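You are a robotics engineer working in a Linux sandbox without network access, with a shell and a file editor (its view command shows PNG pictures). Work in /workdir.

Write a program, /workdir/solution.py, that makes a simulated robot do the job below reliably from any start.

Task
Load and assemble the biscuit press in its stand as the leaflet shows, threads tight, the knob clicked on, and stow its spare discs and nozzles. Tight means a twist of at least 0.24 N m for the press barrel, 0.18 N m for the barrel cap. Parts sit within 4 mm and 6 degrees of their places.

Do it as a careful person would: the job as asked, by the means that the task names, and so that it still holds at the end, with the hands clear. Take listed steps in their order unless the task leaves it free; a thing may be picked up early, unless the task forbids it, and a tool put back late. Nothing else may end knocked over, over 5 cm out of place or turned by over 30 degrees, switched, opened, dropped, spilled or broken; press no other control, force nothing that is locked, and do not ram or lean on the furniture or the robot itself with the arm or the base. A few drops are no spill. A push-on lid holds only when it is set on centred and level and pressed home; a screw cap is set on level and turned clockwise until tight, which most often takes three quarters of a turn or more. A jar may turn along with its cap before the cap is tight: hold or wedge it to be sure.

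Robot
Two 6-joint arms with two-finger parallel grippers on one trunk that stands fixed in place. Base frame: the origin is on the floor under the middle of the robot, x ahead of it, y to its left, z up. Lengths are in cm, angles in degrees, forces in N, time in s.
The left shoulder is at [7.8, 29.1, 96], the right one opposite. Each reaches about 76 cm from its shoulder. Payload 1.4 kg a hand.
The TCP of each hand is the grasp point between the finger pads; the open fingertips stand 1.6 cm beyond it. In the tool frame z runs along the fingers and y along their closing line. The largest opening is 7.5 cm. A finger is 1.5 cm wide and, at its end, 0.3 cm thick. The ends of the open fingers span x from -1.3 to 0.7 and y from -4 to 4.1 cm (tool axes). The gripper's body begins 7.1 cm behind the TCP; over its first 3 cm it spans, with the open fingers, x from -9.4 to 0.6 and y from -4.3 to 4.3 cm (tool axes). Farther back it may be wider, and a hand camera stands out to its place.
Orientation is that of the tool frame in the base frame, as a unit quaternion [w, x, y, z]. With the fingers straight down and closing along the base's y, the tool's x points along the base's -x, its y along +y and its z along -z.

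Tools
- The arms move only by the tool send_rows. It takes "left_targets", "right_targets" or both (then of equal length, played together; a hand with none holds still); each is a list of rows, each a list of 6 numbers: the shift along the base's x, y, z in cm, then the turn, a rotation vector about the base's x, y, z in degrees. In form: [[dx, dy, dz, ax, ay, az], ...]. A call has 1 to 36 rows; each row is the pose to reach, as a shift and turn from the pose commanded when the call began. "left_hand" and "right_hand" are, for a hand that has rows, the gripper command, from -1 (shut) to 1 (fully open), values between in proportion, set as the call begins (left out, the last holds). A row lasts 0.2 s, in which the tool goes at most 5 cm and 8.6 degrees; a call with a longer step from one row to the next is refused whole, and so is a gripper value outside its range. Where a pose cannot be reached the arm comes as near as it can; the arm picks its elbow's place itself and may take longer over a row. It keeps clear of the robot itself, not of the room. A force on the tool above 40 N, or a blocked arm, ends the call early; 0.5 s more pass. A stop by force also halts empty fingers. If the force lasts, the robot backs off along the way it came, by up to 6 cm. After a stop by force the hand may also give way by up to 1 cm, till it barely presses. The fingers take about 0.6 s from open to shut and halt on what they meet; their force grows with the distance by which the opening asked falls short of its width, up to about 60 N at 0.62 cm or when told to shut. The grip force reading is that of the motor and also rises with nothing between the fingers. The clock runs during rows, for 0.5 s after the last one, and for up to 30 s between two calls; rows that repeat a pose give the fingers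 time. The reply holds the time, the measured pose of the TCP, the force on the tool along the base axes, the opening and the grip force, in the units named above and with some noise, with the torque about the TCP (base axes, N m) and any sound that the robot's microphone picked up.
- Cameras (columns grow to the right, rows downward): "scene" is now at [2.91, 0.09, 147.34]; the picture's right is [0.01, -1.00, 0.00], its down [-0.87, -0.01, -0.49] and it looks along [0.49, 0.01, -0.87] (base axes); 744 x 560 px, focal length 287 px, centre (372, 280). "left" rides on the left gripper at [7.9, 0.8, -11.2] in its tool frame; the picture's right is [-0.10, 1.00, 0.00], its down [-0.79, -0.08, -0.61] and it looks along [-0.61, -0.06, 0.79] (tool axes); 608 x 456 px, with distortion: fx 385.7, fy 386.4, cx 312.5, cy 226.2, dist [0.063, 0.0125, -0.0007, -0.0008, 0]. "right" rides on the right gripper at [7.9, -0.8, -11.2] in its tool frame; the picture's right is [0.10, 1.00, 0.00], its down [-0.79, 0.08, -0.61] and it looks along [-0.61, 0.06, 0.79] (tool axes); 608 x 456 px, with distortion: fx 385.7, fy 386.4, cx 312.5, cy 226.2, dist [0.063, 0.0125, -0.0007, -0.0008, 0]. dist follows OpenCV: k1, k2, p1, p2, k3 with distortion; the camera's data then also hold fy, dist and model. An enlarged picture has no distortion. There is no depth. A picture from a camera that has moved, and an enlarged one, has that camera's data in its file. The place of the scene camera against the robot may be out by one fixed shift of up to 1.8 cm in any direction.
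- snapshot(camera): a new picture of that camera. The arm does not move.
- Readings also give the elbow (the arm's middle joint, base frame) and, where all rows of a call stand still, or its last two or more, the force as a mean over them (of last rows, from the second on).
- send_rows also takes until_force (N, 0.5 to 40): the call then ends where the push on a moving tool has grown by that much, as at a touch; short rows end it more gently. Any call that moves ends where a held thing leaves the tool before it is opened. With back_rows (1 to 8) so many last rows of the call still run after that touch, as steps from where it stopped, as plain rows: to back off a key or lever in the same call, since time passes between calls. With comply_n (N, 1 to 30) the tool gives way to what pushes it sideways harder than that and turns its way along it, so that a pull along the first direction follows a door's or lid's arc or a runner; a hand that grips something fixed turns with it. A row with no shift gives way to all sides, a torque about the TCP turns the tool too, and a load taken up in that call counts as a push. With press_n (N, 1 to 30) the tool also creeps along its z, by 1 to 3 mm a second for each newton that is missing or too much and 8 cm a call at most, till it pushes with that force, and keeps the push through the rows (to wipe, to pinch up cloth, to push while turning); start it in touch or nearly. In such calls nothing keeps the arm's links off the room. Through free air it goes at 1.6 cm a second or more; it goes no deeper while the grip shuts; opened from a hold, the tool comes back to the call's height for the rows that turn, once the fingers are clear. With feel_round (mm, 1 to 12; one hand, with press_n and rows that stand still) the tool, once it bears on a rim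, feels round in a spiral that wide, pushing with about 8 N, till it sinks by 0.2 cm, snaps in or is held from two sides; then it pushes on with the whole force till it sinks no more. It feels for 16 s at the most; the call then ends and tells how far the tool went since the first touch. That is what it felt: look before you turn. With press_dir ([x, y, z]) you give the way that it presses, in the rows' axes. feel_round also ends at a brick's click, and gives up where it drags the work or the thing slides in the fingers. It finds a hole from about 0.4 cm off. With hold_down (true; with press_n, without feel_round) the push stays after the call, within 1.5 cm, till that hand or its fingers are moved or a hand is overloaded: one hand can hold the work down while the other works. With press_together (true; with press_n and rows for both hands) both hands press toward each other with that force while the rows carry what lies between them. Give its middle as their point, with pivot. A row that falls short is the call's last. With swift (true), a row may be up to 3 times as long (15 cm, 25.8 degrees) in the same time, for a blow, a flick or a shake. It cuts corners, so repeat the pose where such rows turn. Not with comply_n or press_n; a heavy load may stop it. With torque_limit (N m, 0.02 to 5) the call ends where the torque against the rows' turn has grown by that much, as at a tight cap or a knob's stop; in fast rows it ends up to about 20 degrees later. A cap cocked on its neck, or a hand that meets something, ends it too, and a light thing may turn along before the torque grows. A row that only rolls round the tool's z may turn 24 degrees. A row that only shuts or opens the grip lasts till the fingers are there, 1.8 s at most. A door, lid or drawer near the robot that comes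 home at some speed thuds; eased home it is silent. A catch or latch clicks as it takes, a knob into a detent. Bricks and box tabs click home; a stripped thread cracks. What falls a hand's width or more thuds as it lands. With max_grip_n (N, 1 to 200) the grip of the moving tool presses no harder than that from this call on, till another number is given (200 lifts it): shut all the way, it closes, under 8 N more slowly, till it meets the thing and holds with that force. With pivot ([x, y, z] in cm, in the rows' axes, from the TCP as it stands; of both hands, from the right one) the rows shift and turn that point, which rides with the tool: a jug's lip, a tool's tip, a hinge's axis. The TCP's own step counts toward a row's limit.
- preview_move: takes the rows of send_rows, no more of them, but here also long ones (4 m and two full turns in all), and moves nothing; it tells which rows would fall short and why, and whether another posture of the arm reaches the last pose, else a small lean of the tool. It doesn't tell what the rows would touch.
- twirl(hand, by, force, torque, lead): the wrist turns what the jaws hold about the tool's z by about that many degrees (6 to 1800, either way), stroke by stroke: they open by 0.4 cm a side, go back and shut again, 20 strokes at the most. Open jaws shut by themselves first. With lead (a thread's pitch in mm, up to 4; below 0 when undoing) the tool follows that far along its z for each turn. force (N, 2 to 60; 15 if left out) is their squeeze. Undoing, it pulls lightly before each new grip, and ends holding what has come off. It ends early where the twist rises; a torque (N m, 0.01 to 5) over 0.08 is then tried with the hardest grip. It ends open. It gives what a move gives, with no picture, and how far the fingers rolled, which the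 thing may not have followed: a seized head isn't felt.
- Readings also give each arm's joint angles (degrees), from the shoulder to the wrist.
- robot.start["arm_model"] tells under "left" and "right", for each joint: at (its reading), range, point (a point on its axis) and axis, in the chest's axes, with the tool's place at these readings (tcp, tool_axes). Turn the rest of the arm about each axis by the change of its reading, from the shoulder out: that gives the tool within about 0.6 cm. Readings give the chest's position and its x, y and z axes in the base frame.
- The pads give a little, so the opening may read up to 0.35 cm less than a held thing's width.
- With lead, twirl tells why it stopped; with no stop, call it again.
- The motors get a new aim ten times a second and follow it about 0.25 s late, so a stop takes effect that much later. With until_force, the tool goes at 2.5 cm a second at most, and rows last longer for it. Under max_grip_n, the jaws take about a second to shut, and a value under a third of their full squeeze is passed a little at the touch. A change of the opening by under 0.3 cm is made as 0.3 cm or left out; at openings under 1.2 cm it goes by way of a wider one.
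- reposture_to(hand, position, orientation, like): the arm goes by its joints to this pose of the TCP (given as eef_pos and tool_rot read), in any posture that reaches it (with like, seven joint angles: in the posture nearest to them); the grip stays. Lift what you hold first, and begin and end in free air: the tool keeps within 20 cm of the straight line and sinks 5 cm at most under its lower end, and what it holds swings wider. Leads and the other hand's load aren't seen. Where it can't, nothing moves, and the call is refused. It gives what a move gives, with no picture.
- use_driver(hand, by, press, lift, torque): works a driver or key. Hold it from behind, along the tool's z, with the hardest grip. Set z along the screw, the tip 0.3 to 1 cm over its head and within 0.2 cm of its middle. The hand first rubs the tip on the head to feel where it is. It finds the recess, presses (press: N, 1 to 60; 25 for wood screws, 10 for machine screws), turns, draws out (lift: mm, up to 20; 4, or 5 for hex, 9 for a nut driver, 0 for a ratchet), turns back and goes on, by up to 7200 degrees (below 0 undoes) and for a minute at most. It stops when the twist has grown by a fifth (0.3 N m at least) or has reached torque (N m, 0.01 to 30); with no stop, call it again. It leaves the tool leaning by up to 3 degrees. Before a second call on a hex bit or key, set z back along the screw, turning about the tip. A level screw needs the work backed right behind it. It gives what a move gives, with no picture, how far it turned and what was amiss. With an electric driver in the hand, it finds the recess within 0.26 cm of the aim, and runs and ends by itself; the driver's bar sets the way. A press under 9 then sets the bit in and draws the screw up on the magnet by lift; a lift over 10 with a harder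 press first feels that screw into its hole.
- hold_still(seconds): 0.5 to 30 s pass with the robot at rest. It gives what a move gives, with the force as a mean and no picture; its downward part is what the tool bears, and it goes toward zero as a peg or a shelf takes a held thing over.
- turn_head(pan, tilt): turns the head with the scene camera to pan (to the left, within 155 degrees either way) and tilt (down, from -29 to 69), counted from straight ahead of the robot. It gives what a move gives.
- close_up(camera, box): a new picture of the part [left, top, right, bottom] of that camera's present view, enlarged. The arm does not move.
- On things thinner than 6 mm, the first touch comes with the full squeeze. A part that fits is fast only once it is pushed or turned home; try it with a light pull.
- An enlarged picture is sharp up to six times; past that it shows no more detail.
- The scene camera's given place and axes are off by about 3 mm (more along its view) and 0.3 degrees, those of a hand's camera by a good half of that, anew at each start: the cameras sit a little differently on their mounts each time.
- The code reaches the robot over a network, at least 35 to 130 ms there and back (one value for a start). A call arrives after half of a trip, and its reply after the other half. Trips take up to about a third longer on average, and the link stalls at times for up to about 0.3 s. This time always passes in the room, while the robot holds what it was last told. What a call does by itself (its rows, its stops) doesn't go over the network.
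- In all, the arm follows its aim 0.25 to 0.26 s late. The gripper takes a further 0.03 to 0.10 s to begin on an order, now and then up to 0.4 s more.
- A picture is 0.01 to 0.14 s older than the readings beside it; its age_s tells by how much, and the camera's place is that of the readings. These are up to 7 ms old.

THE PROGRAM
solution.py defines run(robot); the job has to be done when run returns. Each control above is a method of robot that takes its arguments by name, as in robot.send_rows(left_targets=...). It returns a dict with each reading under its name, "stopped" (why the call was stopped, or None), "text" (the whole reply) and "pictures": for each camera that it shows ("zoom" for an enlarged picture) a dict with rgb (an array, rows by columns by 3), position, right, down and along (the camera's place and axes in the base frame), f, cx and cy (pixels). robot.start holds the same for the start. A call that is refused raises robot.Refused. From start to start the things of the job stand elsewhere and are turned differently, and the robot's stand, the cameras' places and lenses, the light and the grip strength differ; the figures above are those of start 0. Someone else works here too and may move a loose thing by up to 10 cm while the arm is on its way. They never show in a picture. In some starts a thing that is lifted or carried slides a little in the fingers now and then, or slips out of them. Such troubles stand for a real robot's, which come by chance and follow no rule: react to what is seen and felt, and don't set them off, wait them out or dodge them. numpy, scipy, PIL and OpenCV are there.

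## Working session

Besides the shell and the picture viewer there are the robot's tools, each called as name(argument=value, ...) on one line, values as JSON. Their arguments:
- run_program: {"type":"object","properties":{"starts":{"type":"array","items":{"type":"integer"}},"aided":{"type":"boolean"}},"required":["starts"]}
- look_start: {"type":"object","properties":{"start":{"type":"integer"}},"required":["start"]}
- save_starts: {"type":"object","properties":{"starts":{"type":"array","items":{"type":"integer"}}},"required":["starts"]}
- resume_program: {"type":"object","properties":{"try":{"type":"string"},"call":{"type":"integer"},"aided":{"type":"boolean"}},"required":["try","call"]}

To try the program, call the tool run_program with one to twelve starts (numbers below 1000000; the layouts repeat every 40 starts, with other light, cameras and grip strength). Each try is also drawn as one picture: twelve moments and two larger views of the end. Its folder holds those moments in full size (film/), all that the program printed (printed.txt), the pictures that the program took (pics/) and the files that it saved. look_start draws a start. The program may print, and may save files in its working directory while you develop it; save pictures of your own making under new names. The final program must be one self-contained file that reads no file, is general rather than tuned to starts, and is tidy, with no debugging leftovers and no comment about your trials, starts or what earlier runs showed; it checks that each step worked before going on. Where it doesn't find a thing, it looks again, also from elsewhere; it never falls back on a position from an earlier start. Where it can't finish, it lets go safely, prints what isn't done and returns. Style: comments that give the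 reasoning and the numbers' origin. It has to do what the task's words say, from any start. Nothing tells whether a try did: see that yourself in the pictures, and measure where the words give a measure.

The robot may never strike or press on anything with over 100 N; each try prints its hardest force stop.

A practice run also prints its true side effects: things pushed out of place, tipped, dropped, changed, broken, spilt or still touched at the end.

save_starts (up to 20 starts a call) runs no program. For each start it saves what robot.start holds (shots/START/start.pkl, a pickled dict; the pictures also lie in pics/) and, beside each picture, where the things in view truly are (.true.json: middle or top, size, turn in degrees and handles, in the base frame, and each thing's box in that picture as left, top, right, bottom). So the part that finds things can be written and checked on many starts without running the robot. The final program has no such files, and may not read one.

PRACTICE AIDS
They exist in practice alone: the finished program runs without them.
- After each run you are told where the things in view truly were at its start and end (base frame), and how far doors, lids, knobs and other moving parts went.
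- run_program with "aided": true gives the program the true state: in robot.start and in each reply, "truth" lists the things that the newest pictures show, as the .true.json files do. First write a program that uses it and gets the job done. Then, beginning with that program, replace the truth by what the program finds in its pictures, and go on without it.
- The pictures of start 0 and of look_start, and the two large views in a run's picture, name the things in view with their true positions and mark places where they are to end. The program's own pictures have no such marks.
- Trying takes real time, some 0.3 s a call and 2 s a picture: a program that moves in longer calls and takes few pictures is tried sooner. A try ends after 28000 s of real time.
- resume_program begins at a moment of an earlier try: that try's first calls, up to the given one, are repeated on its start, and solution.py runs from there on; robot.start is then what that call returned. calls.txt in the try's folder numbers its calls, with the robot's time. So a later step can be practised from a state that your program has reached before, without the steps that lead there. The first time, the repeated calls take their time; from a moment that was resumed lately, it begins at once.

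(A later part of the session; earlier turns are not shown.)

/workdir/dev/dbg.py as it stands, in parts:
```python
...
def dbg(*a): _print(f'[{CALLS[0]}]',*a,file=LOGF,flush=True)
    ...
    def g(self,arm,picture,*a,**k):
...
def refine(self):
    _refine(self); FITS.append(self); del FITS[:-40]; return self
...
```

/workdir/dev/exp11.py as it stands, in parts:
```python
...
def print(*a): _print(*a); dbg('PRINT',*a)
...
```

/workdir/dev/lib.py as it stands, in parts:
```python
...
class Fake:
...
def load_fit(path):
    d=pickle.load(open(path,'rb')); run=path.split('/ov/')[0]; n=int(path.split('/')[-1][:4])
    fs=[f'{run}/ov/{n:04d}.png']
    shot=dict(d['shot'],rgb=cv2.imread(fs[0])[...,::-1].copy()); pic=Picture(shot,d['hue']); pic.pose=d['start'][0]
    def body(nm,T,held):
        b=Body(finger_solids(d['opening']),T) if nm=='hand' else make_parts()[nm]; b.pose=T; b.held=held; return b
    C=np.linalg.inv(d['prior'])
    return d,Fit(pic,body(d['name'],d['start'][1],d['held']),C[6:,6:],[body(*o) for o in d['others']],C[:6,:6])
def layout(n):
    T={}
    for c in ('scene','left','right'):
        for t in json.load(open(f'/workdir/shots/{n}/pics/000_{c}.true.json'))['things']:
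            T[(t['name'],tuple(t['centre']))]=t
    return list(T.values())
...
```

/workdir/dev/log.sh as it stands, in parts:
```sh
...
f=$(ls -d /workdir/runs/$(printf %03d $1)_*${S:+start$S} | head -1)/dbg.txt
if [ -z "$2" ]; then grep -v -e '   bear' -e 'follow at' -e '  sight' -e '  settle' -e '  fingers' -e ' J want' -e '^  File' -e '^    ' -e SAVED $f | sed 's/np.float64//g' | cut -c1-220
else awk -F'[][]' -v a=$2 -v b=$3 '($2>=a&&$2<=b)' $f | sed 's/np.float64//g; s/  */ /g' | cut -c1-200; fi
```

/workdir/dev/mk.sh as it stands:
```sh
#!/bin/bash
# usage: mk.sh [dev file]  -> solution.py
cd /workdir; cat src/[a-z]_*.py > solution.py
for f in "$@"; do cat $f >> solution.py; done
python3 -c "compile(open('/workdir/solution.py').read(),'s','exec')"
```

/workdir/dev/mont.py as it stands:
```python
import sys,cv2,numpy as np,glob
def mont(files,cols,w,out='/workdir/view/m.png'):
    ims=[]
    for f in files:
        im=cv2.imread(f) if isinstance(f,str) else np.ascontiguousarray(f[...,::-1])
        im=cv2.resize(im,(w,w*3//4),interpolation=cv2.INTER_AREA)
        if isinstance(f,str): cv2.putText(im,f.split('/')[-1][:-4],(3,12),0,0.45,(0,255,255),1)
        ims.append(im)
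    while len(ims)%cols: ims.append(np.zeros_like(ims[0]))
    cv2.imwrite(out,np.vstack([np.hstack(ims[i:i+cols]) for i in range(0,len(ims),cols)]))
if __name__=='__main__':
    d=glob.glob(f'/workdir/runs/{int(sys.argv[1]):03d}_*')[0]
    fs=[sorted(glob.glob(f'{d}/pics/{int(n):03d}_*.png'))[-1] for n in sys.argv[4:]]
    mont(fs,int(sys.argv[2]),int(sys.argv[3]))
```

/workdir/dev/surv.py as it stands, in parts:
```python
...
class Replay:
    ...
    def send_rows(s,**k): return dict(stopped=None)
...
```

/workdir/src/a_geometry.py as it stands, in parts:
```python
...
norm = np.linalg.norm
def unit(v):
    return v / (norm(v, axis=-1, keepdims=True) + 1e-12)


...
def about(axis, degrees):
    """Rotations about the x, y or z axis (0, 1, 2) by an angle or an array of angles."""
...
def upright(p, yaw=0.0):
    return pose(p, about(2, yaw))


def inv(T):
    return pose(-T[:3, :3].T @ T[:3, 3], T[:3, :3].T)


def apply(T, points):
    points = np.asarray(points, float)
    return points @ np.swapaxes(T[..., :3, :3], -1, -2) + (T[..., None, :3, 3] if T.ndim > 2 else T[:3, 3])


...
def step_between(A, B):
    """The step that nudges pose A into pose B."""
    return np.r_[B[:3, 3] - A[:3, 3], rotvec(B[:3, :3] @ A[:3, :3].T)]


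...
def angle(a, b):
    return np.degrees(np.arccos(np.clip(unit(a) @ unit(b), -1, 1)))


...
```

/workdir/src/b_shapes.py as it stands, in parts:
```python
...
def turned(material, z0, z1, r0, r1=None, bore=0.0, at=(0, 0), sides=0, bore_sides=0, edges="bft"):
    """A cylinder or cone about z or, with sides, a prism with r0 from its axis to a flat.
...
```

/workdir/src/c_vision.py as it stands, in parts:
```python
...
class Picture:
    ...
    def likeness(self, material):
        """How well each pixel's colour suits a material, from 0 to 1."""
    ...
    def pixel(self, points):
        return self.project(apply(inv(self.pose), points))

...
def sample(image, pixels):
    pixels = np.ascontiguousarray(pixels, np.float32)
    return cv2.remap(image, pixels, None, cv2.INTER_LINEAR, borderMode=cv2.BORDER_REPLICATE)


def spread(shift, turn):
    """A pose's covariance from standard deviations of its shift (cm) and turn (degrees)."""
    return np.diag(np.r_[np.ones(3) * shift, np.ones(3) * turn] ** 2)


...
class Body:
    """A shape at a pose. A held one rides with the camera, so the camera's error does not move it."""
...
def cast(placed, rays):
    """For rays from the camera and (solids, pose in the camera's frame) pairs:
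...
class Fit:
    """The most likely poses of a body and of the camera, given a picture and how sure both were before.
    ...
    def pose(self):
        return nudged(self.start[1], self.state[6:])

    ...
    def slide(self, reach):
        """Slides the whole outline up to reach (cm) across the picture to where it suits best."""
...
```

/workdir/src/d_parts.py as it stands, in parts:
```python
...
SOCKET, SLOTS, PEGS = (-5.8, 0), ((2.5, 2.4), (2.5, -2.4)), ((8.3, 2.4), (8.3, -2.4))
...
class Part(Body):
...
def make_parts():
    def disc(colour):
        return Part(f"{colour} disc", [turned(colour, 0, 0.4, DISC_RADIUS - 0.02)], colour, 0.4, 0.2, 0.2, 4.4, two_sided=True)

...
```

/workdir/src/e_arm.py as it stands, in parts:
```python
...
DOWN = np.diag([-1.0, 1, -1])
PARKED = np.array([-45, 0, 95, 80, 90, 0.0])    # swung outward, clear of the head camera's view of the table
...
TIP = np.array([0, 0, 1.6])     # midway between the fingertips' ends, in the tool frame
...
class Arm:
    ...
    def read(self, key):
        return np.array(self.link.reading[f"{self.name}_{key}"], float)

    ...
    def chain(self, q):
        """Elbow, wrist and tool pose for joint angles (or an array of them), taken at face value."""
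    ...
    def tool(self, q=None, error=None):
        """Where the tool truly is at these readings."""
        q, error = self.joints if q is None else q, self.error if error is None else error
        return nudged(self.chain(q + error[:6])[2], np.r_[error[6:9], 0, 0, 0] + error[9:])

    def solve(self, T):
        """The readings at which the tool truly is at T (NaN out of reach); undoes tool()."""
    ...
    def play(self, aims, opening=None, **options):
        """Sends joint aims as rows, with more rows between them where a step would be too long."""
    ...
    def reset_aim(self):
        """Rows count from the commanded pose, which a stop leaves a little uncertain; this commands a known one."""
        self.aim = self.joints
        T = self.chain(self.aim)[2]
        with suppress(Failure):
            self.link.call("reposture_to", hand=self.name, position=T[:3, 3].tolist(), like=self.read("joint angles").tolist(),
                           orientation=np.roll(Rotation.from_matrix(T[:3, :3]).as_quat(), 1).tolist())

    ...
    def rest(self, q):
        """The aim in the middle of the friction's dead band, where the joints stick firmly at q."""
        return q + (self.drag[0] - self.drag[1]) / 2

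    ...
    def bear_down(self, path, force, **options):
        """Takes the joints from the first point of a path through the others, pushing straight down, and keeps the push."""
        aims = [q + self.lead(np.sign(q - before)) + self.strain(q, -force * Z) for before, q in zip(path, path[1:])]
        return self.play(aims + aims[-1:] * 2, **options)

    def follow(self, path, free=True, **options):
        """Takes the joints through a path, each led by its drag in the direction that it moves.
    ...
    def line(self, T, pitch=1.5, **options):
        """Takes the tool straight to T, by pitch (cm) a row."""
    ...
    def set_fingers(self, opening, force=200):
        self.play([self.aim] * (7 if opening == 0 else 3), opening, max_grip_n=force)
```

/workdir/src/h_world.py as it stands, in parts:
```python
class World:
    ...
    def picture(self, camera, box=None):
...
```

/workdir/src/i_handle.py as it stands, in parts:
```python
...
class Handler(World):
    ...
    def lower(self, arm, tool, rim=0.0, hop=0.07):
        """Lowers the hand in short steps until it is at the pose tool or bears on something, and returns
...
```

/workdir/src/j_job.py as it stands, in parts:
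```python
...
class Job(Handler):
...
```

View /workdir/view/m.png

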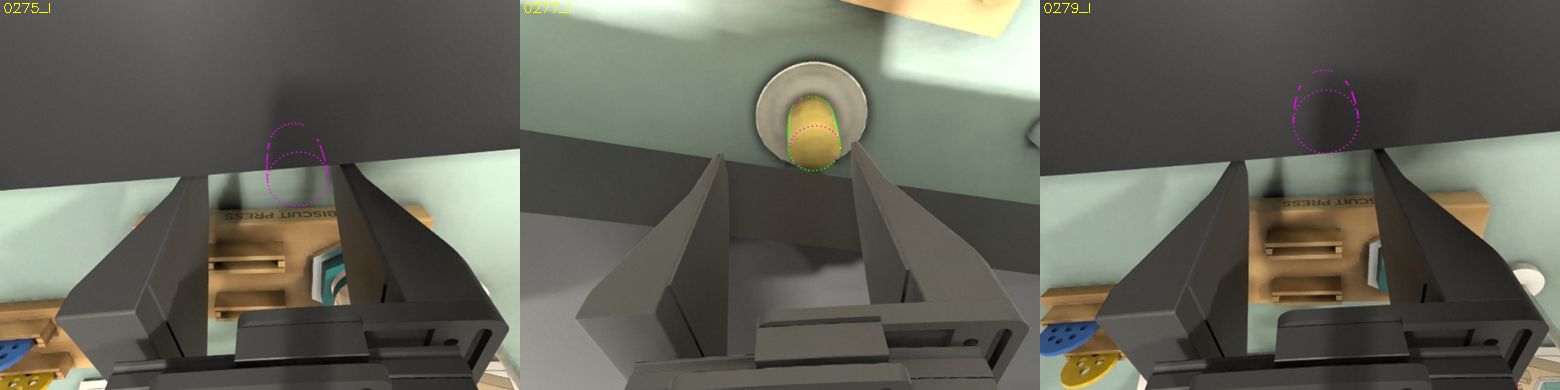

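```bash
cd /workdir && cat > dev/exp18.py <<'E'
def run(robot):
    w=Job(robot); w.room.table=40.0; arm=w.arms[0]; w.arms[1].follow(np.linspace(w.arms[1].joints,PARKED,4)[1:])
    def prev(tag,qs):
        Q=np.vstack([np.linspace(arm.aim,qs[0],9)[1:-1],qs]); start=arm.chain(arm.aim)[2]
        try: print(tag,robot.preview_move(left_targets=[step_between(start,t).tolist() for t in arm.chain(Q)[2]])['text'][:420])
        except Exception as e: print(tag,e)
    prev('dough',np.array([[56.67,25,100,58,80.66,55.63],[56.67,30.72,104.37,51.37,80.66,55.63],[57.11,33.32,106.84,46.24,80.63,56.07],[57.56,36.35,108.76,41.24,80.6,56.52]]))
    prev('barrel',np.array([[-10.58,45,109.98,70,25.01,36.75],[-10.58,54.47,109.98,67.51,25.01,36.75],[-10.58,57.76,108.84,65.37,25.01,36.75],[-10.58,59.32,108.22,64.43,25.01,36.75],[-10.58,62,107.22,62.43,25.01,36.75]]))
E
dev/mk.sh dev/exp18.py
```

```text
(no output)
```

run_program(starts=[19], aided=true)

```text
start 19: the program ran to its end; ended at 4 s after 3 calls; force stops 0; side effects: none; picture: runs/047_start19/film.png
truly, at the start (base frame, cm): press stand middle [30.1, -0.8, 74.9], turned -93.0 degrees; six-sided end ring middle [20.1, 13.2, 73.8], turned 3.0 degrees; pattern disc middle [37.1, -16.3, 75.4], turned -91.0 degrees; pattern disc middle [39.0, -23.6, 76.4], turned -91.0 degrees; pattern disc middle [34.6, -23.5, 76.4], turned -91.0 degrees; chilled dough roll middle [17.4, -1.2, 75.9], turned 81.0 degrees; plunger middle [35.2, 14.2, 77.6], turned 5.0 degrees; piping nozzle middle [23.7, -27.6, 74.9], turned 96.0 degrees; piping nozzle middle [19.1, -19.5, 74.9], turned 81.0 degrees; press barrel middle [39.1, 23.8, 75.3], turned -81.0 degrees; barrel cap middle [27.9, 27.2, 73.7], turned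 -177.0 degrees; plunger knob middle [18.0, 24.6, 74.4], turned -145.0 degrees; saucer middle [17.4, -1.2, 73.6], turned 81.0 degrees; drying block middle [37.0, -20.1, 74.4], turned -91.0 degrees; leaflet middle [53.5, -1.0, 86.3], turned -90.0 degrees; pineapple biscuit middle [23.2, 48.6, 74.5], turned 170.0 degrees
truly, at the end (base frame, cm): press stand middle [30.1, -0.8, 74.9], turned -93.0 degrees; six-sided end ring middle [20.1, 13.2, 73.8], turned 3.0 degrees; pattern disc middle [37.1, -16.3, 75.4], turned -91.0 degrees; pattern disc middle [39.0, -23.6, 76.4], turned -91.0 degrees; pattern disc middle [34.6, -23.5, 76.4], turned -91.0 degrees; chilled dough roll middle [17.4, -1.2, 75.9], turned 81.0 degrees; plunger middle [35.2, 14.2, 77.6], turned 5.0 degrees; piping nozzle middle [23.7, -27.6, 74.9], turned 96.0 degrees; piping nozzle middle [19.1, -19.5, 74.9], turned 81.0 degrees; press barrel middle [39.1, 23.8, 75.3], turned -81.0 degrees; barrel cap middle [27.9, 27.2, 73.7], turned -177.0 degrees; plunger knob middle [18.0, 24.6, 74.4], turned -145.0 degrees; leaflet middle [53.5, -1.0, 86.3], turned -90.0 degrees; pineapple biscuit middle [23.2, 48.6, 74.5], turned 170.0 degrees; saucer middle [17.4, -1.2, 73.6], turned 81.0 degrees; tub lid middle [36.0, 54.5, 74.7], turned -90.0 degrees
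dough every row is in reach
barrel every row is in reach
```

```bash
cd /workdir && for d in runs/0{28,29,3?,4?}_*; do [ -f $d/dbg.txt ] && grep -q -i "snap" $d/dbg.txt && { echo $d; grep -i -B3 -A1 "TEXT.*snap" $d/dbg.txt | sed 's/np.float64//g' | cut -c1-150; }; done 2>/dev/null | head -40
```

```text
runs/028_start9
[687] h roll[43.5, 4.0, 78.5]y68t0 lunger[43.5, 3.9, 85.5]y-126t0 el cap[43.5, 3.9, 85.8]y-75t0 r knob[43.5, 3.9, 90.5]y145t0 other [array([44.8 ,  4.
[688]    bear 16 z 93.73 lag 0.1 F [-1.4 -1.4 13.9] M [-0.04  0.08  0.  ]
[689] h roll[43.5, 4.0, 78.5]y68t0 lunger[43.5, 3.9, 85.5]y-126t0 el cap[43.5, 3.9, 85.8]y-75t0 r knob[43.5, 3.9, 90.5]y145t0 other [array([44.75,  4.
[690] TEXT send_rows None ["right joints allow a turn about the tool's z of: [20.0, -130.0]", 'heard: snap']
[690]    bear 20 z 93.37 lag 0.3 F [ 0.  -0.8 19.8] M [-0.09  0.03 -0.03]
runs/031_start1
runs/032_start1
runs/033_start1
runs/039_start1
runs/040_start1
runs/042_start4
runs/042_start5
[590]    bear 8 z 93.57 lag 0.1 F [1.7 0.5 8.5] M [-0.05  0.05  0.  ]
[591]    bear 12 z 93.43 lag 0.1 F [ 1.9 -0.7 12.5] M [-0.03  0.02  0.01]
[592]    bear 16 z 93.33 lag 0.2 F [ 0.1 -1.1 15.5] M [-0.03  0.01 -0.01]
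[593] TEXT send_rows None ["right joints allow a turn about the tool's z of: [10.0, -150.0]", 'heard: snap']
[593]    bear 20 z 93.16 lag 0.2 F [-2.1 -2.1 19.5] M [-0.02 -0.01  0.  ]
runs/046_start12
[600]    bear 8 z 93.89 lag 0.0 F [ 2.7  1.2 10.6] M [-0.09  0.   -0.04]
[601]    bear 12 z 93.74 lag 0.1 F [ 0.5  0.2 12.3] M [-0.08 -0.02 -0.04]
[602]    bear 16 z 93.65 lag 0.2 F [ 0.4 -0.3 15.8] M [-0.06  0.   -0.04]
[603] TEXT send_rows None ["right joints allow a turn about the tool's z of: [20.0, -60.0]", 'heard: snap']
[603]    bear 20 z 93.46 lag 0.3 F [-1.2 -0.2 16.6] M [ 0.03  0.01 -0.01]
runs/046_start19
runs/046_start3
runs/046_start38
runs/046_start4
runs/046_start8
```

```bash
cd /workdir && cat > dev/exp19.py <<'E'
np.set_printoptions(precision=1,suppress=True,linewidth=200)
def run(robot):
    w=Job(robot); w.room.table=73.0; arm=w.arms[1]; w.arms[0].follow(np.linspace(w.arms[0].joints,PARKED,4)[1:])
    for xy,R,mode in (((57,-6),about(1,-25)@DOWN,'own'),((57,-6),about(1,-25)@DOWN,'press'),((25,-8),DOWN,'own'),((25,-8),about(0,35)@DOWN,'own')):
        def at(h): return pose(np.array([*xy,73+h])-R@TIP,R)
        arm.follow([arm.solve(pose((40,-15,95),DOWN))]); arm.set_fingers(0,20); arm.follow([arm.solve(at(14))]); arm.line(at(3)); w.lower(arm,at(-3)); q=arm.joints; p0=apply(arm.tool(),TIP); print(mode,q,p0)
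        try:
            if mode=='own':
                for F in range(10,39,3):
                    arm.bear_down([q,q],F)
                    if F>15: print(F,arm.read('contact_force'),arm.aim-arm.joints,norm(step_between(arm.tool(arm.aim),arm.tool())[:3]).round(1),apply(arm.tool(),TIP)-p0)
            else:
                for F in (10,20,25,30,30):
                    r=robot.send_rows(right_targets=[[0]*6]*15,press_n=F,press_dir=[0,0,-1],hold_down=True); w.link.reading.update(r)
                    print(F,arm.read('contact_force'),apply(arm.tool(),TIP)-p0,r['stopped'])
                arm.reset_aim()
        except Stopped as e: print(F,str(e)[20:90],arm.read('contact_force'))
        arm.play([arm.rest(arm.joints)]*2); arm.line(at(14))
E
python3 - <<'E'
exec(open('/workdir/dev/lib.py').read())
for n in (19,): print([(t['name'][:10],t['centre'][:2]) for t in layout(n)])
for n in range(40):
    L=layout(n); 
    if all(min(norm(np.array(t['centre'][:2])-p) for t in L if 'leaflet' not in t['name'])>9 for p in((57,-6),(25,-8))): print(n,[t['centre'] for t in L if t['name'] in('leaflet','press stand')])
E
```

```text
[('press stan', [30.1, -0.8]), ('six-sided ', [20.1, 13.2]), ('pattern di', [37.1, -16.3]), ('pattern di', [39.0, -23.6]), ('pattern di', [34.6, -23.5]), ('chilled do', [17.4, -1.2]), ('plunger', [35.2, 14.2]), ('piping noz', [23.7, -27.6]), ('piping noz', [19.1, -19.5]), ('press barr', [39.1, 23.8]), ('barrel cap', [27.9, 27.2]), ('plunger kn', [18.0, 24.6]), ('saucer', [17.4, -1.2]), ('drying blo', [37.0, -20.1]), ('leaflet', [53.5, -1.0]), ('pineapple ', [23.2, 48.6])]
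0 [[49.5, 3.1, 74.9]]
2 [[49.9, 4.4, 74.9]]
4 [[50.5, 6.6, 74.9], [68.4, 3.0, 86.3]]
6 [[49.6, 11.9, 74.9]]
7 [[49.6, 3.5, 74.9], [67.7, -2.8, 86.3]]
8 [[44.8, -3.7, 74.9], [62.6, -9.4, 86.3]]
11 [[44.3, 2.6, 74.9], [63.4, 2.4, 86.3]]
28 [[45.8, -8.1, 74.9], [62.9, -6.0, 86.3]]
29 [[47.3, 3.9, 74.9]]
30 [[45.5, -7.1, 74.9]]
32 [[36.4, -1.6, 74.9], [62.9, 4.0, 86.3]]
33 [[36.9, 2.5, 74.9]]
34 [[42.6, -1.6, 74.9]]
```

```bash
cd /workdir && dev/mk.sh dev/exp19.py
```

```text
(no output)
```

run_program(starts=[7], aided=true)

```text
start 7: the program ran to its end; ended at 165 s after 94 calls; force stops 0; side effects: none; picture: runs/048_start7/film.png
truly, at the start (base frame, cm): press stand middle [49.6, 3.5, 74.9], turned -91.0 degrees; six-sided end ring middle [55.8, 27.7, 73.8], turned 41.0 degrees; pattern disc middle [50.8, -16.9, 75.4], turned -81.0 degrees; chilled dough roll middle [35.9, 13.0, 75.9], turned 89.0 degrees; plunger middle [36.9, 31.5, 77.6], turned -122.0 degrees; piping nozzle middle [36.1, 3.4, 74.9], turned 84.0 degrees; piping nozzle middle [36.7, -26.3, 74.9], turned 90.0 degrees; press barrel middle [39.6, 22.4, 75.3], turned 15.0 degrees; barrel cap middle [49.1, 39.6, 73.7], turned -122.0 degrees; plunger knob middle [39.7, 44.5, 74.4], turned 19.0 degrees; drying block middle [51.4, -20.7, 74.4], turned -81.0 degrees; saucer middle [35.9, 13.0, 73.6], turned 89.0 degrees; leaflet middle [67.7, -2.8, 86.3], turned -91.0 degrees; pineapple biscuit middle [37.4, 53.6, 74.5], turned -70.0 degrees; pineapple biscuit middle [43.2, 53.6, 74.5], turned 170.0 degrees
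truly, at the end (base frame, cm): press stand middle [49.6, 3.5, 74.9], turned -91.0 degrees; six-sided end ring middle [55.8, 27.7, 73.8], turned 41.0 degrees; pattern disc middle [50.8, -16.9, 75.4], turned -81.0 degrees; pattern disc middle [53.9, -23.8, 76.4], turned -81.0 degrees; chilled dough roll middle [35.9, 13.0, 75.9], turned 89.0 degrees; plunger middle [36.9, 31.5, 77.6], turned -122.0 degrees; piping nozzle middle [36.1, 3.4, 74.9], turned 84.0 degrees; piping nozzle middle [36.7, -26.3, 74.9], turned 90.0 degrees; press barrel middle [39.6, 22.4, 75.3], turned 15.0 degrees; barrel cap middle [49.1, 39.6, 73.7], turned -122.0 degrees; plunger knob middle [39.7, 44.5, 74.4], turned 19.0 degrees; saucer middle [35.9, 13.0, 73.6], turned 89.0 degrees; pineapple biscuit middle [37.4, 53.6, 74.5], turned -70.0 degrees; pineapple biscuit middle [37.4, 59.5, 74.5], turned -110.0 degrees; drying block middle [51.4, -20.7, 74.4], turned -81.0 degrees; pineapple biscuit middle [43.2, 53.6, 74.5], turned 170.0 degrees
own [ 26.9  66.7  54.6  36.4 100.9  24.8] [57.  -6.  73.6]
16 [ 1.8  0.3 18.2] [ 0.1  5.9  3.1  2.2 -0.9 -0. ] 8.6 [-0.2 -0.1 -0.3]
19 [ 0.6  1.1 20.1] [ 0.   7.   3.6  2.6 -1.1 -0. ] 10.1 [-0.3 -0.1 -0.5]
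22 [-4.9 -2.2 22.4] [ 0.   8.   4.2  2.9 -1.3 -0. ] 11.7 [-0.3 -0.1 -0.6]
25 [-3.6 -2.2 24.5] [-0.1  9.2  4.9  3.3 -1.5 -0. ] 13.3 [-0.4  0.  -0.6]
28 opped: stopped in row 3 (right hand): the arm was blocked (hand on som [-3.2 -1.8  1.9]
press [ 27.1  64.5  59.1  33.3 102.1  25. ] [56.7 -6.3 73.7]
10 [-4.1 -2.  12.1] [ 0.  -0.  -0.2] None
20 [-15.1  -6.   21. ] [-0.1  0.  -0.4] None
25 [-14.8  -7.5  25.6] [-0.1  0.  -0.5] None
30 [-17.   -7.2  30. ] [-0.   0.  -0.6] None
30 [-17.5  -7.6  30.9] [-0.  -0.  -0.6] None
own [ 43.2  28.9 122.8  26.8  89.9  43.4] [25.2 -7.8 74.7]
16 [-1.   0.   1.2] [ 0.   3.   1.5 -0.9  2.8 -0.1] 2.8 [-0.1 -0.  -0.1]
19 [-1.1  0.4  1.2] [ 0.   3.6  1.8 -1.1  3.3 -0.1] 3.3 [-0.1 -0.  -0.1]
22 [-0.4 -0.3  1.6] [ 0.   4.2  2.2 -1.2  3.8 -0.1] 3.9 [-0.1 -0.  -0.1]
25 [-1.   0.4  0.8] [ 0.   4.7  2.5 -1.4  4.4 -0.1] 4.4 [-0.1 -0.  -0.1]
28 [-1.3  0.2  1.5] [ 0.   5.3  2.8 -1.6  4.9 -0.1] 4.9 [-0.1 -0.  -0.1]
31 [-0.4 -0.4  1.4] [ 0.   5.9  3.1 -1.8  5.4 -0.2] 5.5 [-0.1 -0.  -0.1]
34 [-0.2 -0.3  1.8] [ 0.   6.5  3.4 -2.   5.9 -0.2] 6.0 [-0.1 -0.  -0.1]
37 [-0.5  0.7  1.4] [ 0.   7.1  3.7 -2.2  6.4 -0.2] 6.5 [-0.1 -0.  -0.1]
own [ 36.   14.9 140.    4.6  74.   61. ] [26.  -4.7 78.8]
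16 [ 2.   1.5 -1. ] [-2.1  3.4  1.9  4.3  3.6 -5. ] 5.6 [ 0.3  0.5 -0.2]
19 [ 2.9  1.2 -0.9] [-2.1  4.1  2.   4.7  3.8 -5.1] 6.2 [ 0.3  0.1 -0.5]
22 [ 1.4  1.5 -1.3] [-2.2  4.7  2.1  4.6  3.8 -5.2] 6.6 [ 0.2 -0.4 -0.9]
25 [ 1.4  1.  -1.2] [-2.1  5.3  1.8  4.6  4.2 -4.7] 6.6 [-0.2 -1.2 -1.4]
28 [ 1.2  0.5 -1.1] [-2.2  5.9  1.9  3.8  4.  -4.9] 6.7 [-0.5 -2.  -1.8]
31 [ 1.4  0.9 -0.3] [-2.2  6.5  1.7  3.4  4.3 -4.7] 6.7 [-1.  -2.8 -2.2]
34 [1.4 0.2 0.5] [-2.2  7.   2.   2.4  4.5 -4.2] 6.8 [-1.4 -3.6 -2.6]
37 [1.5 1.4 0.2] [-2.3  7.6  1.8  2.2  4.4 -4.1] 6.9 [-1.7 -4.4 -3. ]
```

```bash
cd /workdir
cat > dev/red.py <<'E'
exec(open('/workdir/dev/lib.py').read())
import re,os
def cases():
    for f in sorted(glob.glob('/workdir/runs/0[3-9]*/dbg.txt')):
        d=os.path.dirname(f)
        for m in re.finditer(r'^\[(\d+)\] seated\? red disc',open(f).read(),re.M):
            p=f'{d}/ov/{int(m[1]):04d}_0.pkl'
            if os.path.exists(p): yield p
if __name__=='__main__':
  for p in cases():
    d,f=load_fit(p); f.state=d['state']; pic=f.picture; pic.pose=f.camera
    t=[t for t in d['truth'] or [] if t['name']=='pattern disc' and t['tilt']%180<60]
    ring=[o for o in f.others if getattr(o,'name','')=='ring'][0]; disc=make_parts()['red disc']
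    shift=f.pose@inv(f.start[1]); ring.pose=shift@ring.pose; f.body.pose=f.pose
    others=[o for o in f.others if getattr(o,'name','') not in('red disc',)]+[f.body]
    rf=Fit(pic,ring,spread(0.1,0.3),[o for o in f.others if o is not ring]+[f.body]).slide(0.4).refine(); ring.pose=rf.pose
    disc.pose=ring.pose@pose(0.4*Z); t0=time.time()
    hanging=[pose(disc.middle)@upright((0,0,0),a)@pose((s,0,0.5),about(1,-21))@pose(-0.2*Z) for a in range(0,360,30) for s in (0.15,0.35)]
    seated=[pose(about(2,a)@X*0.08)@disc.pose for a in range(0,360,90)]+[disc.pose]
    px=pic.pixel(apply(ring.pose,ring.corners)); grid=np.stack(np.meshgrid(*np.linspace(px.min(0),px.max(0),60).T),-1)
    red=(sample(pic.likeness('red'),grid)>0.6).astype(np.uint8)
    red=cv2.morphologyEx(red,cv2.MORPH_OPEN,np.ones((2,2),np.uint8))
    from scipy.ndimage import binary_fill_holes
    red=binary_fill_holes(red).ravel()
    rays=pic.rays(grid); V=inv(pic.pose)
    back=cast([(o.solids,V@o.pose) for o in others],rays)[0]
    def sc(T):
        m=cast([(disc.solids,V@T)],rays)[0]<back; return (m&red).sum()/(m|red).sum()
    a,b=max(map(sc,seated)),max(map(sc,hanging))
    print(p[14:-4],[(x['centre'][2],x['tilt']) for x in t],f'seated {a:.3f} hung {b:.3f}  {a-b:+.3f}  ring {rf.score:.2f} {time.time()-t0:.2f}s')
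E
python3 dev/red.py
```

```text
042_start4/ov/0087_0 [(75.8, 0)] seated 0.874 hung 0.813  +0.061  ring 0.62 0.02s
042_start5/ov/0066_0 [(76.4, 21)] seated 0.832 hung 0.922  -0.090  ring 0.60 0.02s
042_start5/ov/0068_0 [(76.4, 21)] seated 0.690 hung 0.927  -0.237  ring 0.42 0.02s
042_start5/ov/0070_0 [(76.4, 21)] seated 0.874 hung 0.959  -0.085  ring 0.53 0.02s
042_start5/ov/0098_0 [(75.8, 0)] seated 0.910 hung 0.871  +0.039  ring 0.49 0.02s
046_start12/ov/0104_0 [(76.4, 21)] seated 0.853 hung 0.934  -0.081  ring 0.49 0.02s
046_start12/ov/0106_0 [(76.4, 21)] seated 0.866 hung 0.908  -0.042  ring 0.81 0.02s
046_start12/ov/0108_0 [(76.4, 21)] seated 0.882 hung 0.950  -0.068  ring 0.67 0.02s
046_start12/ov/0133_0 [(75.8, 0)] seated 0.899 hung 0.809  +0.090  ring 0.59 0.02s
046_start19/ov/0087_0 [(75.8, 0)] seated 0.879 hung 0.890  -0.011  ring 0.63 0.02s
046_start3/ov/0082_0 [(75.8, 0)] seated 0.892 hung 0.898  -0.007  ring 0.59 0.02s
046_start3/ov/0084_0 [(75.8, 0)] seated 0.883 hung 0.888  -0.005  ring 0.66 0.02s
046_start38/ov/0079_0 [(75.8, 0)] seated 0.897 hung 0.835  +0.062  ring 0.54 0.02s
046_start4/ov/0073_0 [(75.8, 0)] seated 0.896 hung 0.788  +0.108  ring 0.66 0.02s
046_start8/ov/0076_0 [(75.8, 0)] seated 0.867 hung 0.902  -0.036  ring 0.58 0.02s
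046_start8/ov/0078_0 [(75.8, 0)] seated 0.875 hung 0.897  -0.022  ring 0.62 0.02s
046_start8/ov/0080_0 [(75.8, 0)] seated 0.878 hung 0.886  -0.007  ring 0.66 0.02s
```

```bash
cd /workdir && cat >> dev/red.py <<'E'
    T=max(seated,key=sc); m=cast([(disc.solids,V@T)],rays)[0]<back
    g2=np.stack(np.meshgrid(*np.linspace(px.min(0),px.max(0),300).T),-1); im=sample(np.asarray(pic.shot['rgb']),g2).copy()
    for mm,c in((m,(0,255,0)),(red,(255,255,0))):
        cv2.drawContours(im,[((k*299/59).round()).astype(np.int32) for k in cv2.findContours(mm.reshape(60,60).astype(np.uint8),0,1)[0]],-1,c,1)
    IM=globals().get('IM',[])+[im]
  while len(IM)%5: IM.append(IM[0]*0)
  cv2.imwrite('/workdir/view/m.png',np.vstack([np.hstack(IM[i:i+5]) for i in range(0,len(IM),5)])[...,::-1])
E
python3 dev/red.py >/dev/null
```

```text
(no output)
```

View /workdir/view/m.png

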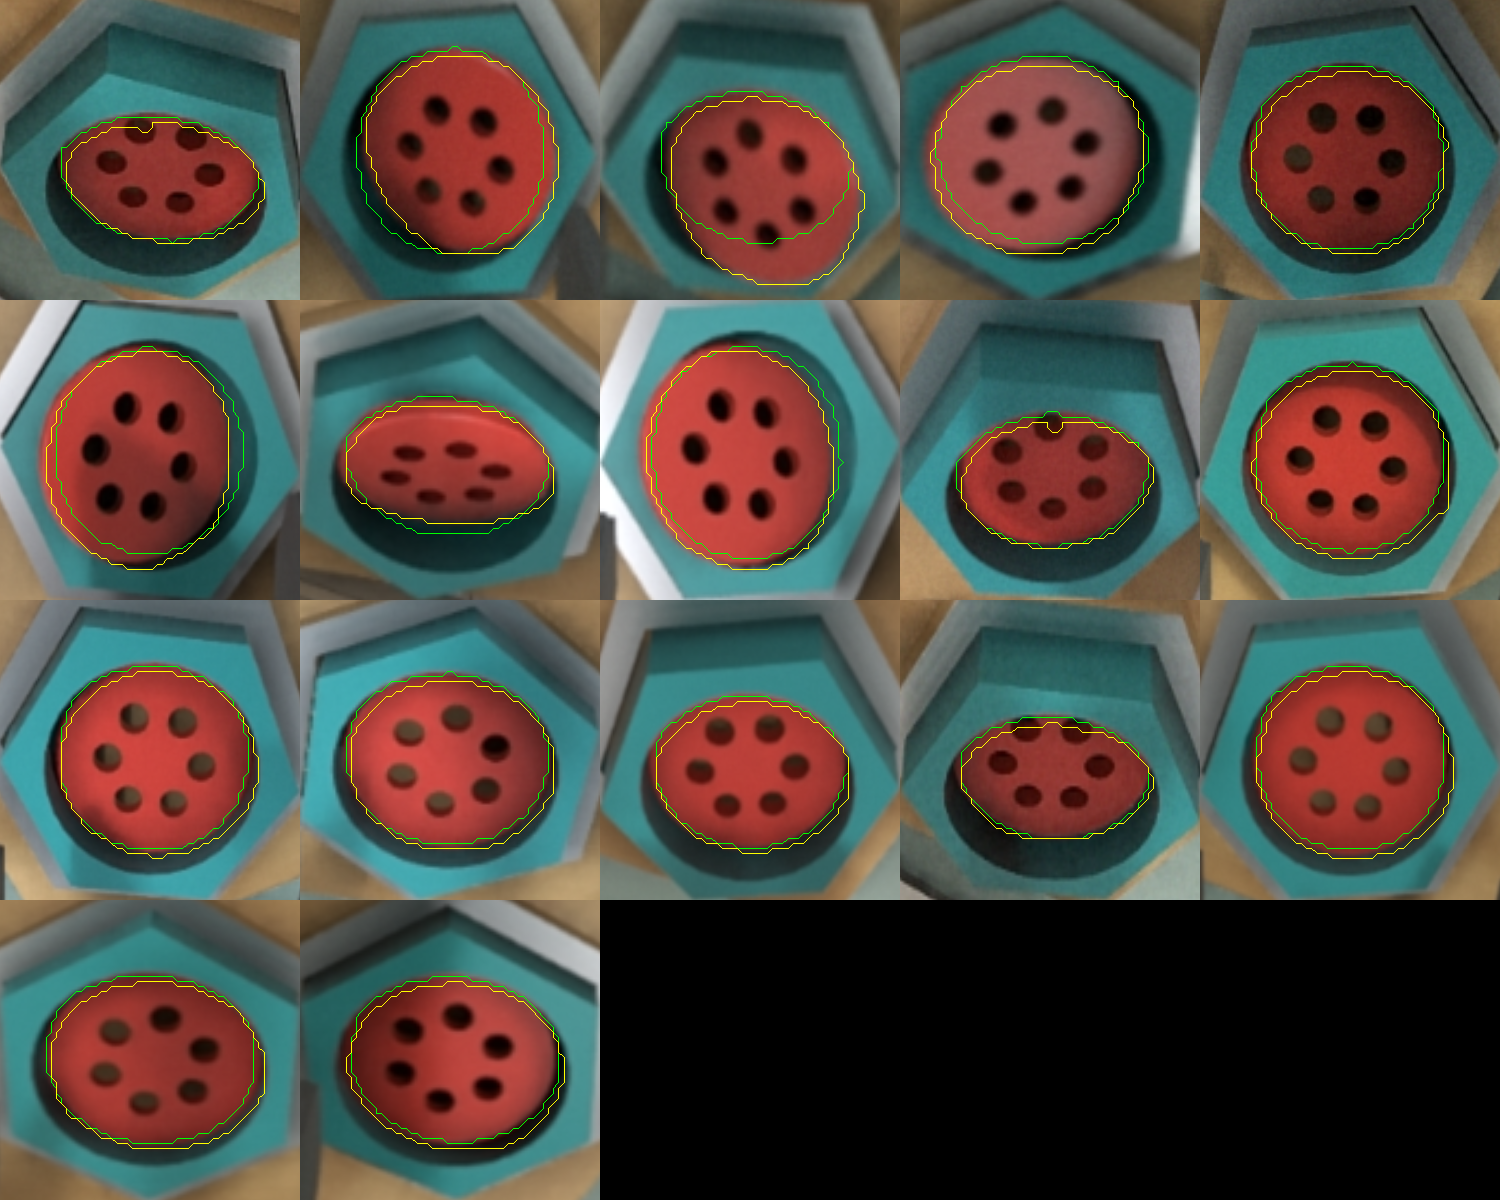

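```bash
cd /workdir && python3 - <<'E'
s=open('dev/red.py').read()
a=s.index("    red=cv2.morph"); b=s.index("    rays=")
s=s[:a]+"""    red=cv2.morphologyEx(red,cv2.MORPH_OPEN,np.ones((3,3),np.uint8))
    red=cv2.fillConvexPoly(red,cv2.convexHull(cv2.findNonZero(red)),1).ravel()>0
"""+s[b:]
open('dev/red.py','w').write(s)
E
python3 dev/red.py
```

```text
042_start4/ov/0087_0 [(75.8, 0)] seated 0.964 hung 0.846  +0.118  ring 0.62 0.02s
042_start5/ov/0066_0 [(76.4, 21)] seated 0.891 hung 0.944  -0.053  ring 0.60 0.02s
042_start5/ov/0068_0 [(76.4, 21)] seated 0.751 hung 0.959  -0.208  ring 0.42 0.02s
042_start5/ov/0070_0 [(76.4, 21)] seated 0.886 hung 0.945  -0.060  ring 0.53 0.02s
042_start5/ov/0098_0 [(75.8, 0)] seated 0.960 hung 0.910  +0.050  ring 0.49 0.02s
046_start12/ov/0104_0 [(76.4, 21)] seated 0.836 hung 0.956  -0.119  ring 0.49 0.02s
046_start12/ov/0106_0 [(76.4, 21)] seated 0.885 hung 0.939  -0.055  ring 0.81 0.02s
046_start12/ov/0108_0 [(76.4, 21)] seated 0.858 hung 0.930  -0.072  ring 0.67 0.02s
046_start12/ov/0133_0 [(75.8, 0)] seated 0.976 hung 0.857  +0.120  ring 0.59 0.02s
046_start19/ov/0087_0 [(75.8, 0)] seated 0.930 hung 0.880  +0.050  ring 0.63 0.02s
046_start3/ov/0082_0 [(75.8, 0)] seated 0.941 hung 0.889  +0.051  ring 0.59 0.02s
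046_start3/ov/0084_0 [(75.8, 0)] seated 0.957 hung 0.878  +0.079  ring 0.66 0.02s
046_start38/ov/0079_0 [(75.8, 0)] seated 0.967 hung 0.845  +0.121  ring 0.54 0.02s
046_start4/ov/0073_0 [(75.8, 0)] seated 0.962 hung 0.820  +0.142  ring 0.66 0.02s
046_start8/ov/0076_0 [(75.8, 0)] seated 0.931 hung 0.886  +0.045  ring 0.58 0.02s
046_start8/ov/0078_0 [(75.8, 0)] seated 0.951 hung 0.888  +0.063  ring 0.62 0.02s
046_start8/ov/0080_0 [(75.8, 0)] seated 0.951 hung 0.882  +0.069  ring 0.66 0.02s
```

```bash
cd /workdir && cat src/b_shapes.py | sed -n 1,111p; cat > dev/bar.py <<'E'
exec(open('/workdir/dev/lib.py').read())
def model(top=9.95,lo=9.43,r=2.25,ge='ft',foot=0.0,fh=0.57,bore=2.0,band=(1.3,2.0),rb=2.23,te='bt'):
    return [turned("glass",0.01,10,2.2,bore=bore,edges=ge),turned("teal",*band,rb,bore=2.15,edges="bt"),
            turned("thread",foot,fh,r,bore=2.16,edges="bt"),turned("thread",lo,top,r,bore=2.16,edges=te)]
def data():
    out=[]
    for f in sorted(glob.glob('/workdir/runs/04[2-9]*/ov/*.pkl')+glob.glob('/workdir/runs/05*/ov/*.pkl')):
        p=pickle.load(open(f,'rb'))
        if p['name']!='barrel' or not p['truth']: continue
        t={x['name']:x for x in p['truth']}
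        if 'press barrel' not in t or 'press stand' not in t: continue
        c=np.array(t['press barrel']['centre'])+p['stand'][:3,3]+(0,0,1.9)-np.array(t['press stand']['centre'])
        if norm((p['start'][1][:3,3]-apply(p['stand'],np.r_[SOCKET,0]))[:2])>1.5: continue
        out.append((f,c,t['press barrel']['tilt'])+load_fit(f))
    return out
def test(D,solids,tag):
    R={'held':[],'seat':[],'none':[]}
    for f,c,tilt,d,F in D:
        b=Body(solids,F.body.pose,F.body.held); C=np.linalg.inv(d['prior']); g=Fit(F.picture,b,C[6:,6:],F.others,C[:6,:6]).slide(0.6).refine()
        T=F.picture.pose@inv(g.camera)@g.pose; e=apply(T,5*Z)-c; toward=unit((F.picture.pose[:3,3]-c)*(1,1,0))
        R['none' if norm(e)>2 else 'held' if b.held else 'seat'].append((g.score,e@toward,e@np.cross(Z,toward),e[2],angle(T[:3,2],Z)))
    print(tag); 
    for k,v in R.items():
        v=np.array(v); print('  ',k,len(v),'mean',v.mean(0),'sd',v.std(0),'score range',v[:,0].min().round(2),v[:,0].max().round(2)) if k!='none' else print('   none',v[:,0])
if __name__=='__main__':
    D=data(); test(D,make_parts()['barrel'].solids,'now')
    for k in (dict(),dict(ge='f'),dict(ge='f',top=9.9),dict(top=9.85,lo=9.35),dict(r=2.3),dict(r=2.3,ge='f',rb=2.26)): test(D,model(**k),k)
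E
python3 dev/bar.py
```

```text
# ---------------------------------------------------------------------------
# Shapes. A part is a list of solids; a solid is a convex body, perhaps with a
# convex bore through it, and knows the edges that a camera can see of it.
# ---------------------------------------------------------------------------


class Solid:
    def __init__(self, material, planes, corners, bore=None):
        self.material, self.planes, self.corners, self.bore = material, planes, corners, bore
        self.middle = corners.mean(0)
        self.radius = norm(corners - self.middle, axis=1).max()
        self.lines, self.circles, self.flanks = [], [], []

    def hit(self, origin, rays):
        """Distance along each ray to this solid (inf for a miss) and the face's normal there."""
        enter, leave, face, _ = ray_span(self.planes, origin, rays)
        normal = self.planes[face, :3]
        if self.bore is not None:
            bore_in, bore_out, _, wall = ray_span(self.bore, origin, rays)
            inside = (bore_in < enter) & (enter < bore_out)
            enter = np.where(inside, bore_out, enter)
            normal = np.where(inside[:, None], -self.bore[wall, :3], normal)
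        return np.where((enter < leave) & (enter > 0), enter, np.inf), normal


def ray_span(planes, origin, rays):
    """Where rays enter and leave the convex body {x: n.x <= d}, and through which planes."""
    slope = rays @ planes[:, :3].T + 1e-12
    reach = (planes[:, 3] - planes[:, :3] @ origin) / slope
    enter, leave = np.where(slope < 0, reach, -1e9), np.where(slope > 0, reach, 1e9)
    return enter.max(1), leave.min(1), enter.argmax(1), leave.argmin(1)


def block(material, centre, size):
    centre, half = np.array(centre, float), np.array(size) / 2
    signs = np.array([(i, j, k) for i in (-1, 1) for j in (-1, 1) for k in (-1, 1)])
    planes = np.array([[*(s * a), s * a @ centre + a @ half] for a in np.eye(3) for s in (-1, 1)])
    solid = Solid(material, planes, centre + signs * half)
    solid.lines = [(solid.corners[i], solid.corners[j]) for i in range(8) for j in range(i)
                   if np.abs(signs[i] - signs[j]).sum() == 2]
    return solid


def ring_points(radius, z, count, at=(0, 0), phase=0.0):
    a = np.radians(phase + np.arange(count) * 360 / count)
    return np.c_[at[0] + radius * np.cos(a), at[1] + radius * np.sin(a), np.full(count, float(z))]


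def turned(material, z0, z1, r0, r1=None, bore=0.0, at=(0, 0), sides=0, bore_sides=0, edges="bft"):
    """A cylinder or cone about z or, with sides, a prism with r0 from its axis to a flat.
    edges names those worth fitting: b(ottom), f(lank), t(op)."""
    r1 = r0 if r1 is None else r1

    def walls(flats, low, high, scale):
        """Round walls are 24-sided ones that lie just within the solid, so they hide none of its edges."""
        scale = 1 if flats else scale
        n = ring_points(1, scale * (low - high) / (z1 - z0), flats or 24)
        return np.c_[n, scale * low + n[:, :2] @ at + n[:, 2] * z0] / norm(n[0])

    def corners(count, radius, z):
        return ring_points(radius / np.cos(np.pi / count), z, count, at, 180 / count)

    count = sides or 24
    planes = np.vstack([walls(sides, r0, r1, 0.99), [[0, 0, 1, z1], [0, 0, -1, -z0]]])
    solid = Solid(material, planes, np.vstack([corners(count, r0, z0), corners(count, r1, z1)]),
                  walls(bore_sides, bore, bore, 1) if bore else None)
    for key, z, outer in (("b", z0, r0), ("t", z1, r1)):
        for radius, flats in ((outer, sides), (bore, bore_sides)):
            if key in edges and flats and radius:
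                points = corners(flats, radius, z)
                solid.lines += list(zip(points, np.roll(points, 1, 0)))
            elif key in edges and radius:
                solid.circles.append((np.array([*at, z]), radius))
    if "f" in edges and sides:
        solid.lines += list(zip(corners(sides, r0, z0), corners(sides, r1, z1)))
    elif "f" in edges:
        solid.flanks.append((np.array([*at, z0]), r0, z1 - z0, r1))
    return solid


def hull(material, points):
    points = np.array(points, float)
    equations = np.unique(ConvexHull(points).equations.round(6), axis=0)
    return Solid(material, equations * [1, 1, 1, -1], points)


def edge_samples(solids, eye, spacing):
    """Points along all edges and outlines as seen from eye (in the part's frame), their tangents,
    and whether each lies on a smooth flank."""
    points, tangents, smooth = [], [], []
    for solid in solids:
        lines = [(a, b, False) for a, b in solid.lines]
        for foot, r0, height, r1 in solid.flanks:
            to_eye = eye - foot
            cosine = (r0 + (r1 - r0) * to_eye[2] / height) / norm(to_eye[:2])
            for side in (-1, 1) if abs(cosine) < 1 else ():
                out = rot(Z * (heading(to_eye) + side * np.degrees(np.arccos(cosine)))) @ X
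                lines.append((foot + r0 * out, foot + r1 * out + height * Z, True))
        for a, b, flank in lines:
            count = int(norm(b - a) / spacing + 0.5)
            points.append(a + np.outer((np.arange(count) + 0.5) / max(count, 1), b - a))
            tangents.append(np.tile(unit(b - a), (count, 1)))
            smooth += [flank] * count
        for centre, radius in solid.circles:
            out = ring_points(1, 0, max(8, int(2 * np.pi * radius / spacing)))
            points.append(centre + radius * out)
            tangents.append(np.cross(Z, out))
            smooth += [False] * len(out)
    return np.vstack(points), np.vstack(tangents), np.array(smooth)

now
   held 20 mean [ 0.3   0.19 -0.01  0.17  0.59] sd [0.05 0.13 0.03 0.21 0.49] score range 0.23 0.42
   seat 34 mean [ 0.38  0.09 -0.03 -0.    0.68] sd [0.1  0.16 0.13 0.17 0.33] score range 0.0 0.52
   none [0.06 0.05 0.04 0.09 0.05 0.22]
{}
   held 20 mean [ 0.34  0.2  -0.01  0.17  0.63] sd [0.05 0.12 0.03 0.24 0.49] score range 0.27 0.46
   seat 34 mean [ 0.38  0.09 -0.03  0.01  0.71] sd [0.1  0.15 0.13 0.18 0.38] score range 0.0 0.54
   none [0.06 0.05 0.04 0.11 0.05 0.25]
{'ge': 'f'}
   held 20 mean [ 0.32  0.18 -0.01  0.12  0.59] sd [0.05 0.11 0.03 0.22 0.51] score range 0.25 0.47
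   seat 34 mean [ 0.39  0.11 -0.04  0.04  0.74] sd [0.1  0.14 0.13 0.15 0.42] score range 0.0 0.59
   none [0.03 0.05 0.05 0.1  0.06 0.24]
{'ge': 'f', 'top': 9.9}
   held 20 mean [ 0.34  0.2  -0.01  0.19  0.57] sd [0.04 0.11 0.03 0.18 0.47] score range 0.27 0.46
   seat 34 mean [ 0.37  0.13 -0.04  0.1   0.77] sd [0.11 0.15 0.13 0.19 0.48] score range 0.0 0.56
   none [0.08 0.05 0.05 0.1  0.07 0.34]
{'top': 9.85, 'lo': 9.35}
   held 20 mean [ 0.35  0.2  -0.01  0.22  0.61] sd [0.04 0.14 0.03 0.22 0.49] score range 0.3 0.47
   seat 34 mean [ 0.36  0.09 -0.03  0.05  0.66] sd [0.1  0.16 0.12 0.21 0.36] score range 0.0 0.52
   none [0.05 0.06 0.05 0.1  0.06 0.3 ]
{'r': 2.3}
   held 20 mean [ 0.3   0.14 -0.02  0.05  0.61] sd [0.06 0.1  0.03 0.19 0.47] score range 0.25 0.46
   seat 34 mean [ 0.37  0.04 -0.04 -0.12  0.66] sd [0.1  0.14 0.13 0.11 0.41] score range 0.0 0.52
   none [0.06 0.05 0.15 0.09 0.05 0.15]
{'r': 2.3, 'ge': 'f', 'rb': 2.26}
   held 20 mean [ 0.3   0.09 -0.02  0.01  0.63] sd [0.04 0.12 0.03 0.18 0.42] score range 0.27 0.44
   seat 34 mean [ 0.35  0.02 -0.04 -0.13  0.73] sd [0.09 0.14 0.13 0.11 0.46] score range 0.0 0.51
   none [0.05 0.04 0.17 0.08 0.06 0.17]
```

```bash
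cd /workdir && cat > dev/bar2.py <<'E'
exec(open('/workdir/dev/bar.py').read().split("if __name__")[0])
D=[x for x in data() if norm(apply(x[4].body.pose,5*Z)-x[1])<2 and x[3]['score']>0.15]
def model(p):
    return [turned("glass",0.01,p['H'],p['rg'],bore=2.0,edges='f'),turned("teal",p['b0'],p['b1'],p['rb'],bore=2.15,edges="bt"),
            turned("thread",p['f0'],p['f1'],p['r'],bore=2.16,edges="bt"),turned("thread",p['lo'],p['top'],p['r'],bore=2.16,edges='bt')]
def ev(p):
    s=model(p); v=[]
    for f,c,tilt,d,F in D:
        b=Body(s,F.body.pose,F.body.held); C=np.linalg.inv(d['prior']); g=Fit(F.picture,b,C[6:,6:],F.others,C[:6,:6]).slide(0.6).refine()
        T=F.picture.pose@inv(g.camera)@g.pose; e=apply(T,5*Z)-c; toward=unit((F.picture.pose[:3,3]-c)*(1,1,0))
        v.append((g.score,e@toward,e@np.cross(Z,toward),e[2],angle(T[:3,2],Z),b.held))
    v=np.array(v); h=v[:,5]>0
    return sum(v[m,0].mean()-np.sqrt((v[m,1:4]**2).sum(1).mean())*0.7 for m in(h,~h)),v[h].mean(0),v[~h].mean(0)
p=dict(H=10,rg=2.2,b0=1.3,b1=2.0,rb=2.23,f0=0,f1=.57,r=2.28,lo=9.43,top=9.95); best=ev(p); print(best)
for rnd in range(3):
    for k in p:
        for dlt in ((-.03,.03) if k[0]=='r' else (-.07,.07)):
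            q=dict(p); q[k]=round(q[k]+dlt,3); e=ev(q)
            if e[0]>best[0]+0.001: best,p=e,q; break
    print(p,best,flush=True)
E
timeout 570 python3 dev/bar2.py
```

```text
(np.float64(0.36987988784414805), array([ 0.32,  0.13, -0.01,  0.01,  0.57,  1.  ]), array([ 0.39,  0.06, -0.04, -0.07,  0.66,  0.  ]))
{'H': 10, 'rg': 2.2, 'b0': 1.37, 'b1': 2.0, 'rb': 2.23, 'f0': -0.07, 'f1': 0.57, 'r': 2.28, 'lo': 9.5, 'top': 9.95} (np.float64(0.3970313878556258), array([ 0.34,  0.15, -0.01,  0.04,  0.57,  1.  ]), array([ 0.41,  0.07, -0.04, -0.07,  0.98,  0.  ]))
{'H': 10, 'rg': 2.2, 'b0': 1.3, 'b1': 2.0, 'rb': 2.23, 'f0': -0.07, 'f1': 0.57, 'r': 2.28, 'lo': 9.5, 'top': 9.95} (np.float64(0.398292132809794), array([ 0.33,  0.14, -0.01,  0.03,  0.57,  1.  ]), array([ 0.4 ,  0.07, -0.04, -0.07,  0.71,  0.  ]))
{'H': 10, 'rg': 2.2, 'b0': 1.3, 'b1': 2.0, 'rb': 2.23, 'f0': -0.07, 'f1': 0.57, 'r': 2.28, 'lo': 9.5, 'top': 9.95} (np.float64(0.398292132809794), array([ 0.33,  0.14, -0.01,  0.03,  0.57,  1.  ]), array([ 0.4 ,  0.07, -0.04, -0.07,  0.71,  0.  ]))
```

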